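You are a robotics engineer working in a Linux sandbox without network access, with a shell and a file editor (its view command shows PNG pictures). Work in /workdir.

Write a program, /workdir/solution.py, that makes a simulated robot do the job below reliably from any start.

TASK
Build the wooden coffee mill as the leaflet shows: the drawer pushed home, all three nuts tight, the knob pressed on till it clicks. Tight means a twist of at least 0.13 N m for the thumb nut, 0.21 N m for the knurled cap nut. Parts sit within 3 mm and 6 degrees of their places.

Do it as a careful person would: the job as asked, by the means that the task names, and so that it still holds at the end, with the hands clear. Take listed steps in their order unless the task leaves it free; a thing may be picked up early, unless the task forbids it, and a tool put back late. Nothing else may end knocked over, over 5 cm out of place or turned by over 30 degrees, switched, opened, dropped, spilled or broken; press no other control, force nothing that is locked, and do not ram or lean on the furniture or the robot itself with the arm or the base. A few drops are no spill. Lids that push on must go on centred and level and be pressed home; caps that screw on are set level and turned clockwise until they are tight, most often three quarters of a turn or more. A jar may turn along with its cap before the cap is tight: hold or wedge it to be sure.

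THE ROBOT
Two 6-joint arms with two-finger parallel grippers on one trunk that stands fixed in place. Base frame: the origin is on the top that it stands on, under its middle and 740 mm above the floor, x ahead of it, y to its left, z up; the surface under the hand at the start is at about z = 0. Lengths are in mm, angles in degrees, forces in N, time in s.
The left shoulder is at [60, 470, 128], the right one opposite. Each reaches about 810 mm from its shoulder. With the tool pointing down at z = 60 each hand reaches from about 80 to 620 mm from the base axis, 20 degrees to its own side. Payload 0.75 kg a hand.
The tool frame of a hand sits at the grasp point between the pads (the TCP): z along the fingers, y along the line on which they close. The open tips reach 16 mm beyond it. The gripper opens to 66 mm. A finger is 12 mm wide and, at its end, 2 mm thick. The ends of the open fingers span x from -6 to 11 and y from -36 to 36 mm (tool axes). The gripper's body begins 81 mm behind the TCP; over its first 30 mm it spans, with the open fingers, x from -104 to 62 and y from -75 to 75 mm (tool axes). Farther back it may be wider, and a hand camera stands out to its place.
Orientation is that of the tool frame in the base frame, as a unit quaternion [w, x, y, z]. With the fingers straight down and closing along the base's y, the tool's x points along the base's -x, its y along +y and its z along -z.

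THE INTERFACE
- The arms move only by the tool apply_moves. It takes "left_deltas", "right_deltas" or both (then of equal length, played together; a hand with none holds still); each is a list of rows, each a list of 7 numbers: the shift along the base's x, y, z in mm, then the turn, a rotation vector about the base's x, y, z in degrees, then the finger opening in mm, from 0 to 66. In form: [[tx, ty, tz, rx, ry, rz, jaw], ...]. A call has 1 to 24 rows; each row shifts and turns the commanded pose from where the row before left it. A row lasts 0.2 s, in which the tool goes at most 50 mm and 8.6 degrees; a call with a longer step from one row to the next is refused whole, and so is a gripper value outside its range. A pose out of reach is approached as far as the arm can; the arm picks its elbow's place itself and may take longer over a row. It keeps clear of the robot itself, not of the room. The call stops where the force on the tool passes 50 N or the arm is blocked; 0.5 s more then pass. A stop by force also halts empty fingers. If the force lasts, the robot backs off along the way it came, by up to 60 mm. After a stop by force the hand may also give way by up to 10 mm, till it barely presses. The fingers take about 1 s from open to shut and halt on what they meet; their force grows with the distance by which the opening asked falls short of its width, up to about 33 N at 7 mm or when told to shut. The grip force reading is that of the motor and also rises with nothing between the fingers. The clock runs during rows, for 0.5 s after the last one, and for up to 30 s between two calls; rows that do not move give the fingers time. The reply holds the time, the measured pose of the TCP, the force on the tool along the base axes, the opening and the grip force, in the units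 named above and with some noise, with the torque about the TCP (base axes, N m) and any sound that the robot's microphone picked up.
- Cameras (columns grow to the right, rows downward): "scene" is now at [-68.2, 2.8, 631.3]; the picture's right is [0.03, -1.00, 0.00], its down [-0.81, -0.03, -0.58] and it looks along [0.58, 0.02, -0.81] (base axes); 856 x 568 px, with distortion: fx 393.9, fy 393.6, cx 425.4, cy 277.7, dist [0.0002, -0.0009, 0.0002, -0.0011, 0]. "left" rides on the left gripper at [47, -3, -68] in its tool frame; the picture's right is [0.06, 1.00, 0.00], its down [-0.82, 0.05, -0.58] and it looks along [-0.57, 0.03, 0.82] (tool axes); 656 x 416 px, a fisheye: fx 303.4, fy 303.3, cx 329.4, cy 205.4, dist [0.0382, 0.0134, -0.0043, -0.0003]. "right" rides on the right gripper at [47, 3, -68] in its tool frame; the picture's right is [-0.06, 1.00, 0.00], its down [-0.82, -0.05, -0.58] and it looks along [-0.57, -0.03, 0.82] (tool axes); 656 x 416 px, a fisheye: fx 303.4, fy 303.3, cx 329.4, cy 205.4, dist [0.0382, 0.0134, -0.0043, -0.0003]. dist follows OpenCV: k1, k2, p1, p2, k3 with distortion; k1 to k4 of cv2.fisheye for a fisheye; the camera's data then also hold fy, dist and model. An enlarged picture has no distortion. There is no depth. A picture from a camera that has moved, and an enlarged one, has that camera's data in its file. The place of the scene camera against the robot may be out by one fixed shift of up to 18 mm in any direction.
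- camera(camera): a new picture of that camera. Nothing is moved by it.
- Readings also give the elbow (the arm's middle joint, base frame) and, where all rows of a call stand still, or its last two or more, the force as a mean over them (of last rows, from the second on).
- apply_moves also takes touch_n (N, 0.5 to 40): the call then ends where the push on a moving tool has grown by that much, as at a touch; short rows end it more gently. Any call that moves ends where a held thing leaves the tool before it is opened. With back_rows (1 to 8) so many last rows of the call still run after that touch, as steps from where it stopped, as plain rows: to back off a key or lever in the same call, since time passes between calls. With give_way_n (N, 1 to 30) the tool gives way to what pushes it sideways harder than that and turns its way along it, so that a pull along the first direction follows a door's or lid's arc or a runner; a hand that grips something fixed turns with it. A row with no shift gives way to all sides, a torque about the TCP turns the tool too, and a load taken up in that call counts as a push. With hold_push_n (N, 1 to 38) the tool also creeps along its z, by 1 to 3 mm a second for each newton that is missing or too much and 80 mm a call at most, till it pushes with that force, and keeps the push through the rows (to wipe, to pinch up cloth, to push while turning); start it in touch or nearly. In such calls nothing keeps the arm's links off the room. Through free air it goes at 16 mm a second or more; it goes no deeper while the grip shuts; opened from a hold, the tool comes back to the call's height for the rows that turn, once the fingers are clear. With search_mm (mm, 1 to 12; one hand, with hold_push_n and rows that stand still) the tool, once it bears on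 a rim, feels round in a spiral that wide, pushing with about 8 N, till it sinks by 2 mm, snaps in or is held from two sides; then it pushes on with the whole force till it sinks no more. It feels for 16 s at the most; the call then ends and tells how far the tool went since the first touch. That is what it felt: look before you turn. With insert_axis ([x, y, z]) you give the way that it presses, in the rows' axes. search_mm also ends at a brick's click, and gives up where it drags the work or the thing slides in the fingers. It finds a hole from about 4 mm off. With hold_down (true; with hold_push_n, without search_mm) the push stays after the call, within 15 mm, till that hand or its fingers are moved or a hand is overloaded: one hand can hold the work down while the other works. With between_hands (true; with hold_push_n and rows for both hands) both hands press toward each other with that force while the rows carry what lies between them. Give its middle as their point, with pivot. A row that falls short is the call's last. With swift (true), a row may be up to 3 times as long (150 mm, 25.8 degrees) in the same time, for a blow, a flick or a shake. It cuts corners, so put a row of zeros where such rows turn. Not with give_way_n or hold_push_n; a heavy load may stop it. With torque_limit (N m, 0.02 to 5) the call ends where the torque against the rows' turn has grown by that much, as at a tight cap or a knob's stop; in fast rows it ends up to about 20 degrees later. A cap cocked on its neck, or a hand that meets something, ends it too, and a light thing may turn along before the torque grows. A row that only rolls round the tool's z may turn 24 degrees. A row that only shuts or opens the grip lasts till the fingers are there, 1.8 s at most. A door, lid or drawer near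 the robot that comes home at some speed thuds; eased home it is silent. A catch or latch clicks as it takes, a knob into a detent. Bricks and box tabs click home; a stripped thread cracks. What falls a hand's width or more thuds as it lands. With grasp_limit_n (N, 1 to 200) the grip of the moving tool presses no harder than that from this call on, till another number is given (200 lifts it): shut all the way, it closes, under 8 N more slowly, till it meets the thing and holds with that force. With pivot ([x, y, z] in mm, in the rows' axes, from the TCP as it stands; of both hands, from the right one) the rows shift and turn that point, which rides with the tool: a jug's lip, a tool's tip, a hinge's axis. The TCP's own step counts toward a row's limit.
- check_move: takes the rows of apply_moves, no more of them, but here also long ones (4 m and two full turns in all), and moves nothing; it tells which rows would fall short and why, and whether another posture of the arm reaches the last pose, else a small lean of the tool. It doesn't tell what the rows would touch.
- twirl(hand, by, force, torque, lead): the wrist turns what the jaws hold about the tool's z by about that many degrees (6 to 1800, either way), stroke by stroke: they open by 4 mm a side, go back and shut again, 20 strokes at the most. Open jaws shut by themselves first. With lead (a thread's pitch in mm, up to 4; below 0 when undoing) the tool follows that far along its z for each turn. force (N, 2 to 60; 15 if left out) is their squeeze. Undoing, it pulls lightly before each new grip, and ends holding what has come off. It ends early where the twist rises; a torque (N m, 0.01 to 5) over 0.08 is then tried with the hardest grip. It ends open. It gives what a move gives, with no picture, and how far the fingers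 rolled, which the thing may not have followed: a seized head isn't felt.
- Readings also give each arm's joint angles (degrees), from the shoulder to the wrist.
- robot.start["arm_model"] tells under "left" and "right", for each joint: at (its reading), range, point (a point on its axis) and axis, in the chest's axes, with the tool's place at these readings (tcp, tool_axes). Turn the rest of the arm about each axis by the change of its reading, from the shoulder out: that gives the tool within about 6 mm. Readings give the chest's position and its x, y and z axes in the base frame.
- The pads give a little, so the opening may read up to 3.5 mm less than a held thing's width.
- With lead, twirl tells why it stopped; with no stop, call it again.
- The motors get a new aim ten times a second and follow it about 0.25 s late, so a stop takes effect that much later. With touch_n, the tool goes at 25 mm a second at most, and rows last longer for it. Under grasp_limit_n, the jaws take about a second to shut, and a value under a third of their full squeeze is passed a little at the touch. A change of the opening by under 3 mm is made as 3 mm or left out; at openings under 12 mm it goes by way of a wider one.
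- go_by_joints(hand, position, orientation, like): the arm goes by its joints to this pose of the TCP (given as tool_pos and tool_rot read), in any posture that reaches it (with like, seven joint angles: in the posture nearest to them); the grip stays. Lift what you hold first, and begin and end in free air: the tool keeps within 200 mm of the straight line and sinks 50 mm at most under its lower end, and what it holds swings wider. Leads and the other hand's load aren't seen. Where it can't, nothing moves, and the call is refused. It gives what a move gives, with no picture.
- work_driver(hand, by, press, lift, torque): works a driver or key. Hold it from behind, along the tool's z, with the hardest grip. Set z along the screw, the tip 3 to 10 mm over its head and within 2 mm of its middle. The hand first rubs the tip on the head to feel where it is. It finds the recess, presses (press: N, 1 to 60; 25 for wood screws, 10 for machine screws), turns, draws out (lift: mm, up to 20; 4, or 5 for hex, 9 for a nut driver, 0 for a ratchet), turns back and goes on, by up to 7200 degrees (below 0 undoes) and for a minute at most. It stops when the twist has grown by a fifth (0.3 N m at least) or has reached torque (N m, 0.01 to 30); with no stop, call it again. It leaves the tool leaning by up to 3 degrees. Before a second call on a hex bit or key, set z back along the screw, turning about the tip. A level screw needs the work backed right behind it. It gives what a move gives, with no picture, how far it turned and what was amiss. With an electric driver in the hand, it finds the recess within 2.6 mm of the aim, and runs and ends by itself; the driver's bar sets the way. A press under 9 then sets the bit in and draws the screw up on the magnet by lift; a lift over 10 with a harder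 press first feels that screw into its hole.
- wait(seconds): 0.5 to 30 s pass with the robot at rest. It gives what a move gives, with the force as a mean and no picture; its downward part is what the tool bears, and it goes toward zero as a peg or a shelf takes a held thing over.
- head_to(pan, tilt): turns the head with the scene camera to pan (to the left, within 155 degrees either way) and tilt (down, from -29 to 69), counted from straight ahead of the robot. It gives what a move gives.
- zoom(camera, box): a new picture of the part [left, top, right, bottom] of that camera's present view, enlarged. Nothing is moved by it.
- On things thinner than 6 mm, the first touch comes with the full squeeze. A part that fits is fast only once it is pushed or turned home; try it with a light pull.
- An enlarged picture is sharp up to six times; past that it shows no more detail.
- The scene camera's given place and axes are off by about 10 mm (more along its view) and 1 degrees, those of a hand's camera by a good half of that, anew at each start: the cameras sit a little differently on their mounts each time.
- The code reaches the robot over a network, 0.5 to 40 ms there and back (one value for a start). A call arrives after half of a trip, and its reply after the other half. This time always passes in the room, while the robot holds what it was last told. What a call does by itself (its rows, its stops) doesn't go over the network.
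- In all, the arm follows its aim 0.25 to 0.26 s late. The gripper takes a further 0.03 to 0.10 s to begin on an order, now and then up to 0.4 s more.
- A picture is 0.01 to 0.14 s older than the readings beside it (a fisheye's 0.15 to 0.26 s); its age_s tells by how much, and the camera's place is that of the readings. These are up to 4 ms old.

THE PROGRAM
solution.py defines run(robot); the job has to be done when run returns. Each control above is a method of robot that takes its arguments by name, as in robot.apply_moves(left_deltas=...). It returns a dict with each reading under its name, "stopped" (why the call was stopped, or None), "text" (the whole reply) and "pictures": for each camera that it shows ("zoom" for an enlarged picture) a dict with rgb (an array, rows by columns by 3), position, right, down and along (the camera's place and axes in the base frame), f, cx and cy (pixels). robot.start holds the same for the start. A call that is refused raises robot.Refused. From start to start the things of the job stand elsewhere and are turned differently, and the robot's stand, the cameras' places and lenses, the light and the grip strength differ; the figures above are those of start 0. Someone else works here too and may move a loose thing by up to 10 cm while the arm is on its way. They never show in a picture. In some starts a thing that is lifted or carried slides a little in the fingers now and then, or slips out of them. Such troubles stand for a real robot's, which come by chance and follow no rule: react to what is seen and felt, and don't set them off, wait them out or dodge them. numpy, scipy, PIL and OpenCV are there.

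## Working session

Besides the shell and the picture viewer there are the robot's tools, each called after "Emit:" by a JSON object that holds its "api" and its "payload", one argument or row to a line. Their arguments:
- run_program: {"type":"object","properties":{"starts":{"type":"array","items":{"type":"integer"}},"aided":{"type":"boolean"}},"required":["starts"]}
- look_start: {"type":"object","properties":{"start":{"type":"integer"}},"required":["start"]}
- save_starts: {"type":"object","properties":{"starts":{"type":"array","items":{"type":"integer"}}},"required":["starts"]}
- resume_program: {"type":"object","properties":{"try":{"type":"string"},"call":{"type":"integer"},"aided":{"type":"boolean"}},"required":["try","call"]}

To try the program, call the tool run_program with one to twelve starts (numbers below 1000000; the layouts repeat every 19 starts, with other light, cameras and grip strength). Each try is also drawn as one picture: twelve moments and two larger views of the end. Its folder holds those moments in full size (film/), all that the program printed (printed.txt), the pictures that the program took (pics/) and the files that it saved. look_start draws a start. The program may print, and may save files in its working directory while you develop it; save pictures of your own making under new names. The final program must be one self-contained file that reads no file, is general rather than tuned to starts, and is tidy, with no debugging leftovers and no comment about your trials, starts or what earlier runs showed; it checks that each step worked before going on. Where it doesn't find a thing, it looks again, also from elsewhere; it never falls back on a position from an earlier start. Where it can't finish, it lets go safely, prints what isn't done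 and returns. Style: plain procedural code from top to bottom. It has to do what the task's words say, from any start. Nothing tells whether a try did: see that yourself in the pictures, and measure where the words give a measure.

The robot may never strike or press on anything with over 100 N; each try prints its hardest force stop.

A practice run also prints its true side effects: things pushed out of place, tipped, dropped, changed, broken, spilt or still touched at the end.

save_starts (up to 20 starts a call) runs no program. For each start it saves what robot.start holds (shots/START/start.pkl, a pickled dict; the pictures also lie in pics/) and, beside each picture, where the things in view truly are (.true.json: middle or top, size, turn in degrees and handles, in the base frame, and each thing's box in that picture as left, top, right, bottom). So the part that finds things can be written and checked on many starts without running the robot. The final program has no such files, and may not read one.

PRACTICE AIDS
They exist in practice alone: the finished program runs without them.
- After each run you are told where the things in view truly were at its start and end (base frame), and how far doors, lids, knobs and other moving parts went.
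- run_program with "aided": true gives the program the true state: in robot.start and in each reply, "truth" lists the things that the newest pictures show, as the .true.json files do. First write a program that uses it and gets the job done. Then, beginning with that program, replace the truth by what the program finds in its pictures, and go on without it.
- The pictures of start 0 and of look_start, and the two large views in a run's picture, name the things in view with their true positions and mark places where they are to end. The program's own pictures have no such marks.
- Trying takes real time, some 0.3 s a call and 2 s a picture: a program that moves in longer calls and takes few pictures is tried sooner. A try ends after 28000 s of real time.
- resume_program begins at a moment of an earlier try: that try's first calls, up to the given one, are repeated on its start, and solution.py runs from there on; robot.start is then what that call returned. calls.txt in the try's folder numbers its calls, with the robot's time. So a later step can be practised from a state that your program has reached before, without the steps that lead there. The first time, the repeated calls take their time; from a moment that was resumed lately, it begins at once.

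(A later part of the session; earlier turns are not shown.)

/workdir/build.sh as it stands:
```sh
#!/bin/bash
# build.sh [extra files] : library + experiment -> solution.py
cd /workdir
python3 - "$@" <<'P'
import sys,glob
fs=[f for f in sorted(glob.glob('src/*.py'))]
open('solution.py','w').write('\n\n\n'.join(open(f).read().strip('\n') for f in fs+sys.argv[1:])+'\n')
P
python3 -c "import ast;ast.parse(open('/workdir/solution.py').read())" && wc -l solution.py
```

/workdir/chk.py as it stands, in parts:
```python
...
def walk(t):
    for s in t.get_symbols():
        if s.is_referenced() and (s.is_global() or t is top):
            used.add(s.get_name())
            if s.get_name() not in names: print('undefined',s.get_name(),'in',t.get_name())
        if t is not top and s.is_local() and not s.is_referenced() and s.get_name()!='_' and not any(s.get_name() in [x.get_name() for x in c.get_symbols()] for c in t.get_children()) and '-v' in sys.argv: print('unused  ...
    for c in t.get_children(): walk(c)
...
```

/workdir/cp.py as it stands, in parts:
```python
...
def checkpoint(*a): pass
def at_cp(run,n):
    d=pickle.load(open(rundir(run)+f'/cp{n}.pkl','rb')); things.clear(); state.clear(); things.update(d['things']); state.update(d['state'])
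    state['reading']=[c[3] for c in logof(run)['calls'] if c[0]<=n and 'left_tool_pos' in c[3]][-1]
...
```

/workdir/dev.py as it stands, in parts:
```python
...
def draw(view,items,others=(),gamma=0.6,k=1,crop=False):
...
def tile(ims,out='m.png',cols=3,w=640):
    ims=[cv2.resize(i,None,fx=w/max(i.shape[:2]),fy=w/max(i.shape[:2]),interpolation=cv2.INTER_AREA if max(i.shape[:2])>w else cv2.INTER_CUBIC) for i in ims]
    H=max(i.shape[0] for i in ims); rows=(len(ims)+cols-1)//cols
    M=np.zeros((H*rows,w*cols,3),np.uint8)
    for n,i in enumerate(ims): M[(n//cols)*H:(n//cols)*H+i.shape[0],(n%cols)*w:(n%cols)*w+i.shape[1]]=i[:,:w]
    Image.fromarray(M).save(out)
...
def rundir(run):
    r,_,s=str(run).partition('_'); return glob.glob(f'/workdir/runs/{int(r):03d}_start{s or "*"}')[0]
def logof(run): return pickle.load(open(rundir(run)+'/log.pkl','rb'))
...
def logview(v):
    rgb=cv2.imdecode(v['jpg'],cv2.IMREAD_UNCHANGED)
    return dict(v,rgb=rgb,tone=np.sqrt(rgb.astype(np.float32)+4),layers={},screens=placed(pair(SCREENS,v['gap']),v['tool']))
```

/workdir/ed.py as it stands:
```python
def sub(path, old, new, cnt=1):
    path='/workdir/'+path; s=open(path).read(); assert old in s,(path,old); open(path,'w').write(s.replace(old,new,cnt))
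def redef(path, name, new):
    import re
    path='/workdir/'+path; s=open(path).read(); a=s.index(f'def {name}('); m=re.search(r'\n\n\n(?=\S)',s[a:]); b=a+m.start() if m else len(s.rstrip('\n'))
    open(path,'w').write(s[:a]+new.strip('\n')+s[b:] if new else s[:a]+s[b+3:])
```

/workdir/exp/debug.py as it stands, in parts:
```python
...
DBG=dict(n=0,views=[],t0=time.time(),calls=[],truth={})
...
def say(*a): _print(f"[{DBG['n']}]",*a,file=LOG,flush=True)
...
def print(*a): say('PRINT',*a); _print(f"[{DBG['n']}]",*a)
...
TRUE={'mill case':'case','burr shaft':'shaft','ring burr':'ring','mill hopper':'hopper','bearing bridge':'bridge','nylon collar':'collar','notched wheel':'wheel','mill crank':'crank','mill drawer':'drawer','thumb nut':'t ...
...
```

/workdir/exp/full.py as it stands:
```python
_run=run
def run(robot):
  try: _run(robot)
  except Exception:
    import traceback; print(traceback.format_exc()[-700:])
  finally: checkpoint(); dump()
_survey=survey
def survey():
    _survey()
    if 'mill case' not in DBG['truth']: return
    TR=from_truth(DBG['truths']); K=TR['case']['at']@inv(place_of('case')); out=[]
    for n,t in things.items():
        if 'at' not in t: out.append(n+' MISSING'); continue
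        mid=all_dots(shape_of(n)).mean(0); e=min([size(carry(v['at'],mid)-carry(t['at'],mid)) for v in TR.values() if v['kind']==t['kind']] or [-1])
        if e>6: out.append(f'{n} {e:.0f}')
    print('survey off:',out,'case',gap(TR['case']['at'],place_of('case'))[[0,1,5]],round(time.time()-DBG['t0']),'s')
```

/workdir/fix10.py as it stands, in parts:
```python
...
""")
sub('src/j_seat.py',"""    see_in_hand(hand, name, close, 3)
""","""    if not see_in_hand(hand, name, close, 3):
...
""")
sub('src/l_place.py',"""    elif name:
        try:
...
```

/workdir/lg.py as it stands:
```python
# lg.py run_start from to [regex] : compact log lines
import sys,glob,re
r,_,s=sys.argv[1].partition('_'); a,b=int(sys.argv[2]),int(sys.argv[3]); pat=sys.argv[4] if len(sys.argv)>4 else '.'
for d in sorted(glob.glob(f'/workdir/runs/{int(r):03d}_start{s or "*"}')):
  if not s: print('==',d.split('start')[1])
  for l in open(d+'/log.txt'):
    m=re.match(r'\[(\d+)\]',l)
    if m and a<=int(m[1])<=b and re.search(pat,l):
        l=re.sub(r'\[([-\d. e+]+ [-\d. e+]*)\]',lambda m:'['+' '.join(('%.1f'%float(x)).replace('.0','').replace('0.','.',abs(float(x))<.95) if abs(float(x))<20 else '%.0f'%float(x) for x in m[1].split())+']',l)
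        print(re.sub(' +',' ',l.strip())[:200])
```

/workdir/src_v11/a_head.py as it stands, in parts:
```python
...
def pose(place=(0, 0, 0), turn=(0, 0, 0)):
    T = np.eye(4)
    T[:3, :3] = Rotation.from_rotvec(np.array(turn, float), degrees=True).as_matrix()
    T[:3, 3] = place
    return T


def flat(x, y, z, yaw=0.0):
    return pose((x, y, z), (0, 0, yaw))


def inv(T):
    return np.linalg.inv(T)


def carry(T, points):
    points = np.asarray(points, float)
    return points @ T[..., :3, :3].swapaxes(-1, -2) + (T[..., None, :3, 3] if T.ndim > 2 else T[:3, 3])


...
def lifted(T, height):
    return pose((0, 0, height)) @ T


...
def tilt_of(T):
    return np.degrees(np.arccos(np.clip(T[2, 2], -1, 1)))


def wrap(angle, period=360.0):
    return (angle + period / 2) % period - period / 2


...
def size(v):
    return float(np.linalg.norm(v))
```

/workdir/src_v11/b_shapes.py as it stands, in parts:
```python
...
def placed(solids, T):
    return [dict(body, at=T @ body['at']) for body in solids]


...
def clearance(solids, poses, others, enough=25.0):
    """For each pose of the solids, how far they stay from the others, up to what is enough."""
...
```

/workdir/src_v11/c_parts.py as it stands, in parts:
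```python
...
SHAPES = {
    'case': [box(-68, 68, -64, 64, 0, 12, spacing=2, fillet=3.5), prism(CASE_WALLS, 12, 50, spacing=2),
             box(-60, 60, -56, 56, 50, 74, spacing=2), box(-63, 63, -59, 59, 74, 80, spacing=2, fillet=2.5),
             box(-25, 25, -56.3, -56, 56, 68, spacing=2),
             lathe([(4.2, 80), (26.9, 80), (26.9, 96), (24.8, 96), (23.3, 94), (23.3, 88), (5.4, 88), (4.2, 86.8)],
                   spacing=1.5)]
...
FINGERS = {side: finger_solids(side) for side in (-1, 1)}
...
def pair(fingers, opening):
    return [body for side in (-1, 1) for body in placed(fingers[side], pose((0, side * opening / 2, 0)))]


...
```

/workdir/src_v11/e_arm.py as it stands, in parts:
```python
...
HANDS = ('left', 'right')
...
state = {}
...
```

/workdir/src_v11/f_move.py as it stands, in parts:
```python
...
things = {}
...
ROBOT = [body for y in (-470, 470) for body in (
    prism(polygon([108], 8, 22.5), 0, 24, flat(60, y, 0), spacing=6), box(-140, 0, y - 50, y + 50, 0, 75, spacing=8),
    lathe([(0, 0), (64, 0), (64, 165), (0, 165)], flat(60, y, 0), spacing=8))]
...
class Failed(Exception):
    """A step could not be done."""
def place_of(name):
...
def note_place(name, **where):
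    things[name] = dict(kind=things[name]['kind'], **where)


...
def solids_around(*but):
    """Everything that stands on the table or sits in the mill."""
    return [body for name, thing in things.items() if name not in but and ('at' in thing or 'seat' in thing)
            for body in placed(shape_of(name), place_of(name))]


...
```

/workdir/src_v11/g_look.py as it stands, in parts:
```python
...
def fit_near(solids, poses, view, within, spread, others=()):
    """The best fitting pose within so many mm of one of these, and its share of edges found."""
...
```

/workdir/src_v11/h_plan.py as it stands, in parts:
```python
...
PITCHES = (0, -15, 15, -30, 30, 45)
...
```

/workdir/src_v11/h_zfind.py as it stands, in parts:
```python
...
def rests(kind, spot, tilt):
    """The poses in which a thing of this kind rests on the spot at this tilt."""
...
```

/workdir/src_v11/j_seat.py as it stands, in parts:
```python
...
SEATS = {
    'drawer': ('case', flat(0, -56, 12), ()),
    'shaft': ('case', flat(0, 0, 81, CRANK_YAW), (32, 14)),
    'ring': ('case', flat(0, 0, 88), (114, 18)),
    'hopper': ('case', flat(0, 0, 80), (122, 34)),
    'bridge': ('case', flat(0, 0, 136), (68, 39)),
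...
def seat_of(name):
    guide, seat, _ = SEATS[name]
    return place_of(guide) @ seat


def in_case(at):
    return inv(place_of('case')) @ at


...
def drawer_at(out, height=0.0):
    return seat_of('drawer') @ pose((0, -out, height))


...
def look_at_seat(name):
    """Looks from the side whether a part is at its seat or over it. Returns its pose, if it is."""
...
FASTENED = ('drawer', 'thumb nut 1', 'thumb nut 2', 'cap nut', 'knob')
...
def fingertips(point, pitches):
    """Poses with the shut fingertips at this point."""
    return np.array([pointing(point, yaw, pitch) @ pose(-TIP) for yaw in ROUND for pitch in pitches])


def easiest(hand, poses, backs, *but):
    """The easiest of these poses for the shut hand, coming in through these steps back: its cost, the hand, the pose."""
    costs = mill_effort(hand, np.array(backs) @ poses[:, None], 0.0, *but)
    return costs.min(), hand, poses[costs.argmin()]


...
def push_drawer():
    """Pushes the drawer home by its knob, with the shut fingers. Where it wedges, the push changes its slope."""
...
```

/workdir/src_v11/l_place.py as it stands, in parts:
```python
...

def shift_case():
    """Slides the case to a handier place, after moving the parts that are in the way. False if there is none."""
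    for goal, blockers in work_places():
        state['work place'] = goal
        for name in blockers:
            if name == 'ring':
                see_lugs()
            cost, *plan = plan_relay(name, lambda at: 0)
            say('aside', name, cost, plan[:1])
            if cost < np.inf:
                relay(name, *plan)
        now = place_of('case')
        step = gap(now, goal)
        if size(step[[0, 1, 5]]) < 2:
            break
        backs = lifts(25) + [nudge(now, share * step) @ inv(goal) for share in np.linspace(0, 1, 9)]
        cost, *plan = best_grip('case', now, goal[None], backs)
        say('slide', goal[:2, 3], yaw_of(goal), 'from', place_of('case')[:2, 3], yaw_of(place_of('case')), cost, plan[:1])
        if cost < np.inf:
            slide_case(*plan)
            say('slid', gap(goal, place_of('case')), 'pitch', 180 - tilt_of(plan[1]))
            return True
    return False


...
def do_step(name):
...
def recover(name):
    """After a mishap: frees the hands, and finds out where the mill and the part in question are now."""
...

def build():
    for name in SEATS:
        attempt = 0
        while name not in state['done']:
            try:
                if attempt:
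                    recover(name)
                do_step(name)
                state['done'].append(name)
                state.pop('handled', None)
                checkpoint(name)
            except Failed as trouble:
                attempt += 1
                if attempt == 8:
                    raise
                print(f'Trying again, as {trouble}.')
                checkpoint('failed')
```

```bash
cd /workdir && python3 lg.py 34_5 745 760 "FIT_AT" | cut -c1-150; cat > an44.py <<'E'
from dev import *
L=logof('34_5'); ims=[]
import re
spots={int(m[1]):np.array([float(m[2]),float(m[3]),0]) for m in re.finditer(r'\[(\d+)\] FIT_AT \w+ cap nut \[ *(\S+) +(\S+) *\]',open(rundir('34_5')+'/log.txt').read())}
for v in L['views']:
    if v['n'] in spots and 750<v['n']<860 and v['hand'] in HANDS:
        view=logview(v); things.clear(); things.update(v['things']); kind='cap nut'; t=time.time()
        poses=np.concatenate([rests(kind,spots[v['n']],tilt) for tilt in range(20,180,25)])
        at,share=fit_near(SHAPES[kind],poses,view,15,(30,30,8,15,15,15),solids_around()+ROBOT)
        print(v['n'],len(poses),round(share,2),at[:3,3],tilt_of(at),time.time()-t); ims.append(draw(view,[(SHAPES[kind],at)]))
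tile(ims[:9],w=450)
E
python3 an44.py
```

```text
[747] FIT_AT scene cap nut [405 -305] 0.09 [421 -304 0] 0
[748] FIT_AT scene cap nut [430 52] 0.04 [416 62 12.2] 90
[749] FIT_AT scene cap nut [338 -58] 0.01 [324 -72 0] 0
[750] FIT_AT scene cap nut [400 52] 0.04 [415 62 12.1] 90
[751] FIT_AT scene cap nut [172 -68] 0.02 [180 -60 0] 0
[755] FIT_AT right cap nut [421 -304] 0.08 [429 -304 1.8] 0
[758] FIT_AT right cap nut [421 -304] 0.09 [428 -307 -.4] 0
755 126 0.16 [ 427.67 -301.92    7.45] 32.56565318069409 2.47058367729187
758 126 0.18 [ 423.12 -289.96   21.39] 124.33799438196681 2.3799493312835693
762 126 0.04 [ 63.31 -10.24  19.04] 143.92591519799038 2.405402421951294
763 126 0.08 [ 59.91 -11.95  10.9 ] 82.92939580305271 2.3742563724517822
764 126 0.07 [374.1   84.58   7.33] 35.7743306400293 2.460569381713867
765 126 0.0 [ 48.41 -77.86   8.1 ] 43.42314703488995 2.3238155841827393
766 126 0.29 [ -62.05 -188.34   11.96] 90.63475825319385 2.2228453159332275
770 126 0.0 [ -66.33 -186.69   15.9 ] 119.78168824349542 2.4094460010528564
773 126 0.09 [418.32 128.49   9.37] 68.17644694271264 2.415984869003296
774 126 0.29 [421.07 105.22  11.33] 65.62165840677628 2.4524004459381104
775 126 0.17 [ 305.02 -210.77   32.57] 102.53594993253746 2.331472158432007
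776 126 0.01 [282.69  30.89  -4.16] 97.2958420881773 2.336106061935425
777 126 0.02 [276.31  70.93  12.39] 140.14199026701746 2.5088186264038086
789 126 0.0 [294.6    8.72  15.83] 119.68564690738428 2.5231614112854004
793 126 0.0 [284.46 -11.32   4.59] 18.245952501052518 2.422389507293701
804 126 0.0 [371.69 170.58  12.83] 94.02275565266693 2.396831512451172
816 126 0.05 [-65.57 343.47  14.46] 122.21223465621485 2.4132227897644043
828 126 0.05 [-253.32 -591.47   15.74] 123.58219356311773 2.4682929515838623
832 126 0.08 [388.33  72.76   6.4 ] 49.89340722385867 2.4882001876831055
833 126 0.09 [ 59.53 -12.75  12.84] 84.96586499260151 2.345283031463623
834 126 0.03 [ 61.7  -14.66  17.81] 148.25573841588306 2.380378246307373
835 126 0.0 [ 60.15 -44.62  11.38] 69.76622186886686 2.39589262008667
836 126 0.3 [ -59.21 -184.35   12.04] 90.6090612831003 2.2050445079803467
840 126 0.0 [ -83.08 -213.46   15.67] 119.17743779991856 2.441680908203125
843 126 0.14 [-21.99 113.97  12.88] 90.22661605438049 2.4237027168273926
844 126 0.07 [ -4.82 -67.03  11.95] 63.87616912152762 2.3752901554107666
845 126 0.01 [156.65 -56.42  11.29] 67.82339465466406 2.337388277053833
846 126 0.02 [ 50.29 -21.15  12.05] 96.71049683445666 2.3683419227600098
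847 126 0.01 [195.71 -59.32  13.26] 94.25573717928799 2.266190528869629
851 126 0.0 [  3.05 109.32  15.48] 119.7995673606113 2.3732917308807373
855 126 0.27 [ 408.64 -303.55   21.97] 51.525330097220845 2.2612268924713135
856 126 0.08 [ 321.67 -317.7    13.6 ] 98.8164700496446 2.305044174194336
857 126 0.15 [-33.68 263.76  20.12] 42.481663773794 2.331618070602417
858 126 0.16 [ 298.06 -301.24   10.5 ] 27.35849048698148 2.269913673400879
859 126 0.04 [ 51.77 -33.75  15.59] 122.31317557331013 2.439246654510498
```

```bash
cd /workdir && cat src/k_nuts.py
```

```text
# ---------------------------------------------------------------- the nuts

STROKE = 163.0  # the wrist rolls from this far one way to this far the other
THREAD = 1.2
NUT_OPENING = 34.5
HOLD = -16.0 * Z  # the force with which the other hand holds the case down
TWIST = {'thumb nut': 0.33, 'cap nut': 0.42}  # what the wrist should read; its friction is part of that


def roll_to(hand, angle, **options):
    return roll(hand, angle - angles_now(hand)[5], **options)


def twist_of(hand):
    return -np.array(reading(hand, 'ft_torque')) @ tool_now(hand)[:3, 2]


def see_nut(hand, name):
    close = hand_view(hand, dots_of(name), 25)
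    see_mill([hand_view(hand), close])
    if see_seated(name, close, (0.7, 0.7, 2, 1, 1, 20), 3, FACETS[things[name]['kind']]) < 0.12:
        raise Failed(f'the {name} is not on its thread')
    say('nut', gap(seat_of(name), place_of(name)))


def centre_on(hand, name, within, pad=0.0):
    """Sets the open fingers round the nut, with its axis this far along their pads."""
    T = pointing(place_of(name)[:3, 3] * [1, 1, 0] + (seat_of(name)[2, 3] + 4 + TIP[2]) * Z,
                 bearing(-tool_now(hand)[:3, 0])) @ pose(-pad * X)
    miss = gap(T, tool_now(hand))
    say('off', miss)
    if size(miss[:2]) > within or not -2.5 < miss[2] < 2.5 + 0.7 * height_of(name):
        settle(hand, T, within=1.0)
        relax(hand)
        say('off', gap(T, tool_now(hand)))


def start_nut(name):
    """Sets a nut on the end of its thread, where it sinks by a few mm. Returns the hand, which is still round it."""
    hand, _ = take(name)
    for wrist in (-150, -70, 10, -110):
        goals = turned_ways(name, seat_of(name))
        tools = tool_for(name, goals)
        costs = np.minimum(mill_effort(hand, np.array(lifts(5)) @ tools[:, None], NUT_OPENING), 50)
        lower_onto(hand, name, goals[np.argmin(costs + np.abs(angles_for(hand, tools)[:, 5] - wrist) / 10)],
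                   SEATS[name][2], 2.0)
        sight(hand, name)
        miss, held = gap(seat_of(name), place_of(name)), things[name]['held'][1]
        say('rel', gap(seat_of(name), alike(name, place_of(name), seat_of(name))), 'held', held[:3, 3], tilt_of(held))
        if size(miss[:2]) < 2.4 and miss[2] < 7.8:
            note_place(name, seat=in_case(lifted(seat_of(name), miss[2])))
            if size(held[:2, 3]) > 2.5 or tilt_of(held) < 175:
                let_go(hand, name, seat=things[name]['seat'])
                centre_on(hand, name, 0.0)
            return hand
        rise(hand, 20)
    raise Failed(f'the {name} does not go on its thread')


def grip_nut(hand, name, force):
    set_jaw(hand, 0, grasp_limit_n=force)
    if reading(hand, 'finger_gap') < 17:
        raise Failed(f'the fingers did not shut on the {name}')


def roll_back(hand, name):
    """Rolls the open fingers back round the nut, after a look that they are still centred on it."""
    see_nut(hand, name)
    centre_on(hand, name, 2.5)
    roll_to(hand, -STROKE)


def run_down(hand, name):
    """Turns a nut down its thread, stroke by stroke, till it bears."""
    for _ in range(14):
        if state['jaw'][hand]:
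            centre_on(hand, name, 2.0)
            grip_nut(hand, name, 15)
        before, height = angles_now(hand)[5], height_of(name)
        stopped = roll_to(hand, STROKE, step=23.5 if height > 2 else 12, torque_limit=0.1)['stopped']
        if stopped and name != 'cap nut':
            press(other(hand), angles_now(other(hand)), HOLD)
        set_jaw(hand, NUT_OPENING)
        note_place(name, seat=in_case(lifted(seat_of(name), max(0, height - THREAD * (angles_now(hand)[5] - before) / 360))))
        roll_back(hand, name)
        if stopped and height_of(name) < 4.5:
            return
    raise Failed(f'the {name} does not run down its thread')


def tighten(hand, name):
    wanted = TWIST[things[name]['kind']]
    for _ in range(6):
        see_nut(hand, name)
        centre_on(hand, name, 1.2, 2.0)
        grip_nut(hand, name, 200)
        firm, twists = reading(hand, 'finger_gap'), [0.0]
        while twists[-1] < wanted and angles_now(hand)[5] < STROKE - 10 and reading(hand, 'finger_gap') > firm - 2:
            roll(hand, 8, 4.1)
            twists.append(twist_of(hand))
        say('twists', (100 * np.array(twists)).round())
        roll(hand, -3)
        set_jaw(hand, NUT_OPENING)
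        if twists[-1] >= wanted:
            return
        roll_back(hand, name)
    raise Failed(f'the {name} does not get tight')


def reach_nut(hand, name, wrist):
    """Brings the open fingers down round a nut on its thread, with the wrist rolled this far."""
    def aim(height):
        at = place_of(name)[:3, 3]
        return pointing(at + (height + 4 + TIP[2]) * Z, bearing(at - state['shoulder'][hand]) - wrist)

    park(other(hand))
    state['jaw'][hand] = NUT_OPENING
    travel(hand, aim(30))
    see_nut(hand, name)
    creep(hand, aim(0), -Z, 2.0)
    centre_on(hand, name, 1.5)


def brace(hand, name, spots, pitches):
    """Brings the shut fingertips to the handiest of these spots, clear of the other hand that is to turn the nut.

    A spot is a point in the case's frame, the side from which the fingers come, and a cost.
    """
    case = place_of('case')
    ways = [(pointing(point, side + 180, pitch), cost) for point, side, cost in spots for pitch in pitches]
    rolls = np.array(spun(np.eye(4), ROUND)) @ pose(-TIP)
    poses, costs = np.concatenate([case @ T @ rolls for T, _ in ways]), np.repeat([cost for _, cost in ways], len(rolls))
    costs = costs + poor_sight(hand, poses @ pose(-50 * Z), carry(case, 110 * Z))
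    swept = [lathe([(0, 0), (28, 0), (32, 17), (70, 77), (112, 100), (112, 212), (0, 212)], seat_of(name), spacing=8)]
    for some in np.array_split(np.argsort(costs + strain(hand, poses))[:4000], 8):
        totals = costs[some] + mill_effort(hand, np.stack([poses[some], poses[some] @ pose(-50 * Z)], 1), 0.0)
        totals += beyond(-clearance(hand_solids(0), poses[some], swept), -22, -12)
        if totals.min() < np.inf:
            break
    else:
        raise Failed('the other hand does not reach the mill')
    T = in_case(poses[some[totals.argmin()]])
    say('bar', totals.min(), angles_for(hand, case @ T), 180 - tilt_of(case @ T), T[:3, 3])
    travel(hand, case @ T @ pose(-50 * Z))
    see_mill([hand_view(hand)], 15)
    set_jaw(hand, 0)
    T = place_of('case') @ T
    creep(hand, T, T[:3, 2], 2.0, 25.0)
    note_place('case', at=case)


def bar_crank(hand):
    """Sets the fingers in the crank's way, so that the shaft can't turn along with the cap nut."""
    crank = things['crank']['seat']
    spots = [(carry(crank, 5 * Z) + 70 * heading(side), side, 0.0) for side in ROUND if abs(wrap(side - yaw_of(crank))) > 30]
    brace(hand, 'cap nut', spots, (55, 62, 70, 78))


def hold_case(hand, name):
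    """Presses on the case's top, so that the case can't turn along with a thumb nut. A corner holds worst."""
    points = [(i * x, j * y, 86) for x, y in ((12, 47), (33, 46), (49, 44), (51, 25)) for i in (-1, 1) for j in (-1, 1)]
    spots = [(point, bearing(point) + side, min(map(abs, point)) / 22) for point in points for side in range(-60, 61, 20)]
    brace(hand, name, spots, (42, 50, 58, 66))
    creep(hand, lifted(tool_now(hand), -14), -Z, give=3.0)
    press(hand, angles_now(hand), HOLD)


def unbrace(hand):
    press(hand, angles_now(hand), 0 * Z)
    relax(hand)
    back_off(hand, 60)


def note_crank(yaw):
    """Notes which way the crank points in the case's frame; the shaft and the knob turn with it."""
    note_place('shaft', seat=SEATS['shaft'][1] @ flat(0, 0, 0, yaw - CRANK_YAW))
    for name in ('crank', 'knob'):
        if 'seat' in things[name]:
            note_place(name, seat=in_case(seat_of(name)))


def see_crank():
    """Finds which way the crank points."""
    for hand in lookouts(seat_of('crank')[:3, 3]):
        view = hand_view(hand)
        see_mill([view], 20)
        poses = [seat_of('crank') @ flat(0, 0, 0, yaw) for yaw in range(0, 360, 3)]
        solids = SHAPES['crank'] + placed(SHAPES['knob'], SEATS['knob'][1]) * ('seat' in things['knob'])
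        at, share = fit_among(solids, poses, view, 2.0, (0.5, 0.5, 0.5, 0.7, 0.7, 6), solids_around('crank', 'knob'))
        say('crank', share, yaw_of(at), yaw_of(in_case(at)))
        if share > 0.14:
            return note_crank(yaw_of(in_case(at)))
    raise Failed('the crank is not where it was')


def turn_crank(yaw, within):
    """Turns the shaft by the tight cap nut till the crank points this way in the case's frame."""
    hand = nearer_hand(seat_of('crank')[:3, 3])
    for _ in range(4):
        see_crank()
        turn = wrap(yaw_of(things['crank']['seat']) - yaw)
        if abs(turn) < within:
            return
        reach_nut(hand, 'cap nut', -turn / 2)
        set_jaw(hand, 0, grasp_limit_n=15)
        roll(hand, turn, 6.0)
        set_jaw(hand, NUT_OPENING, grasp_limit_n=200)
        note_crank(yaw)
        rise(hand, 30)
    raise Failed('the crank does not turn')


def corner_toward(hand):
    """The way, in the case's frame, to that corner of its base which is nearest to the hand's shoulder."""
    toward = bearing(carry(inv(place_of('case')), state['shoulder'][hand]))
    return toward - wrap(toward - 45, 90)


def screw_on(name):
    if 'seat' in things[name]:
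        hand = nearer_hand(seat_of(name)[:3, 3])
        reach_nut(hand, name, -150)
    else:
        hand = start_nut(name)
    if name == 'cap nut':
        bar_crank(other(hand))
    else:
        hold_case(other(hand), name)
    try:
        run_down(hand, name)
        tighten(hand, name)
    finally:
        unbrace(other(hand))
    rise(hand, 50)
    if name == 'cap nut':
        park(other(hand))
        see_crank()


def put_knob():
    hand = nearer_hand(place_of('knob')[:3, 3])
    if plan_for('knob', place_of('knob'))[0] > 8:
        turn_crank(corner_toward(hand), 10)
    state['clicked'] = False
    slide_on('knob')


def press_knob():
    """Presses harder and harder till the knob clicks. It is over a corner of the base then, so the mill won't tip."""
    hand = nearer_hand(seat_of('crank')[:3, 3])
    turn_crank(corner_toward(hand), 8)

    def aim(height):
        return pointing(carry(seat_of('knob'), (KNOB_HEIGHT + height) * Z), bearing(-T[:3, 0])) @ pose(-TIP)

    cost, _, T = easiest(hand, fingertips(carry(seat_of('knob'), (KNOB_HEIGHT + 4) * Z), [0]), lifts(0, 25))
    if cost == np.inf:
        raise Failed('no hand gets over the knob')
    travel(hand, aim(28))
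    close = hand_view(hand, dots_of('knob'), 20)
    see_mill([hand_view(hand), close])
    see_seated('crank', close)
    set_jaw(hand, 0)
    creep(hand, aim(8), -Z, 2.0)
    settle(hand, aim(8))
    creep(hand, aim(-6), -Z, give=3.0)
    angles = angles_now(hand)
    say('contact', gap(aim(0), tool_now(hand)))
    for force in range(4, 53, 4):
        if press(hand, angles, -force * Z)['stopped'] or state['clicked']:
            break
    say('pressed', force, gap(tool_at(hand, angles), tool_now(hand)))
    press(hand, angles, 0 * Z)
    relax(hand)
    rise(hand, 30)
    if not state['clicked']:
        raise Failed('the knob does not click')
```

```bash
cd /workdir && cat > fix12.py <<'E'
from ed import *
redef('src/l_place.py','build','''def build():
    for name in SEATS:
        attempt = 0
        while name not in state['done']:
            try:
                if attempt:
                    recover(name)
                do_step(name)
                state['done'].append(name)
                state.pop('handled', None)
                checkpoint(name)
            except Failed as trouble:
                attempt += 1
                if attempt == ATTEMPTS:
                    raise
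                print(f'Trying again, as {trouble}.')
                checkpoint('failed')
        if name in FASTENED[1:]:
            try:
                keep_drawer_home()
            except Failed as trouble:
                print(f'The drawer may have come out, and {trouble}.')
''')
sub('src/l_place.py','def shift_case():','ATTEMPTS = 10  # at each step\n\n\ndef shift_case():')
open('src/j_seat.py','a').write('''

def keep_drawer_home():
    """Pushes the drawer in again if it has crept out as the case was shaken."""
    for _ in range(3):
        at = look_at_seat('drawer')
        if at is None or carry(inv(seat_of('drawer')), at[:3, 3])[1] > -1.3:
            return
        note_place('drawer', seat=in_case(at))
        push_drawer()
        note_place('drawer', seat=SEATS['drawer'][1])
    raise Failed('it does not go home')
''')
E
python3 fix12.py; tail -20 src/j_seat.py | head -8
cat >> exp/full.py <<'E'
_ask2=ask
def ask(control,**k):
    r=_ask2(control,**k); tr=r.get('truth')
    c=isinstance(tr,list) and next((t for t in tr if t['name']=='mill case'),None)
    if c:
        for t in tr:
            p=carry(inv(flat(*c['centre'],c['yaw'])),np.array(t['centre'])); n=TRUE[t['name']]
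            DBG.setdefault('rel',{})[n+('+-'[int(p[0]<0)] if n=='thumb nut' else '')]=(p,wrap(t['yaw']-c['yaw']),t['tilt'],DBG['n'])
    return r
_dump=dump
def dump():
    want={'shaft':(0,0,58),'ring':(0,0,19.5),'hopper':(0,0,27),'bridge':(0,0,63),'collar':(0,0,74.3),'wheel':(0,0,85),'crank':(20,34.5,103),'thumb nut+':(50,0,74),'thumb nut-':(-50,0,74),'cap nut':(0,0,113.4),'knob':(40,69.3,118.6),'drawer':(0,-24,-46)}
    R=DBG.get('rel',{}); out=[]
    for n,w in want.items():
        if n in R:
            p,yaw,tilt,k=R[n]; e=size(p-w); a=wrap(yaw,180) if n in('ring','bridge','drawer') else wrap(yaw-60) if n=='crank' else 0
            if e>1.7 or abs(a)>4.5 or tilt>3 or n=='drawer': out.append(f'{n} {(p-w).round(1)} yaw {a:.1f} tilt {tilt} @{k}')
    if R: print('END',*out)
    _dump()
E
cat > an45.py <<'E'
from cp import *
import glob
for d in sorted(glob.glob('runs/035_*')):
    n=max(int(f.split('cp')[-1][:-4]) for f in glob.glob(d+'/cp*.pkl'))
    at_cp('35_'+d.split('start')[1],n)
    inward, poses = place_of('case')[:3, 1], fingertips(carry(drawer_at(0), (0, -55, 16)), PITCHES)
    for _ in range(5):
        poses[:, :3, 3] += clearance(pair(FINGERS, 0), poses, placed(SHAPES['drawer'], drawer_at(0)))[:, None] * inward
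    before = pose(-(3 + 10) * inward)
    backs = [np.eye(4), before, lifted(before, 40)]
    cost, hand, T = min((easiest(hand, poses, backs, 'drawer') for hand in HANDS), key=lambda plan: plan[0])
    print(d,round(cost,1),hand,round(180-tilt_of(T)))
E
python3 an45.py
```

```text
    for lift in (1, 3, -1, 2):
        if creep(hand, pose(5 * inward) @ T, inward, longest=8.0, give=16.0) < 12:
            break
        say('JAM', lift)
        press(hand, angles_now(hand), 6 * inward + lift * Z)
        relax(hand)
    rise(hand, 15, -inward)
    back_off(hand, 50)
runs/035_start19 0.3 right 15
runs/035_start20 1.3 right 30
runs/035_start21 0.6 right 15
runs/035_start22 0.5 right 15
runs/035_start23 1.3 right 30
runs/035_start24 0.9 right 15
runs/035_start25 1.2 right 30
runs/035_start26 0.1 right 0
runs/035_start27 0.7 left 15
runs/035_start28 1.0 right 15
runs/035_start31 1.3 right 30
runs/035_start32 0.3 right 15
```

```bash
cd /workdir && cat > final.sh <<'E'
#!/bin/bash
# builds the clean solution.py: src without the say()/checkpoint() lines
cd /workdir && ./build.sh >/dev/null && python3 - <<'P'
import ast
src=open('solution.py').read(); drop=set()
for n in ast.walk(ast.parse(src)):
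    if isinstance(n,ast.Expr) and isinstance(n.value,ast.Call) and getattr(n.value.func,'id','') in('say','checkpoint'):
        drop|=set(range(n.lineno,n.end_lineno+1))
out='\n'.join(l for i,l in enumerate(src.split('\n'),1) if i not in drop); ast.parse(out)
open('solution.py','w').write(out); print(len(out.split('\n')),'lines; longest',max(map(len,out.split('\n'))))
P
python3 chk.py
E
chmod +x final.sh; ./final.sh; ./build.sh exp/debug.py exp/full.py && python3 chk.py
```

```text
2473 lines; longest 132
unused ['finger_solids', 'finger_screen', 'run']
2629 solution.py
unused ['finger_solids', 'finger_screen', 'Image', 'begin', 'restore', 'again']
```

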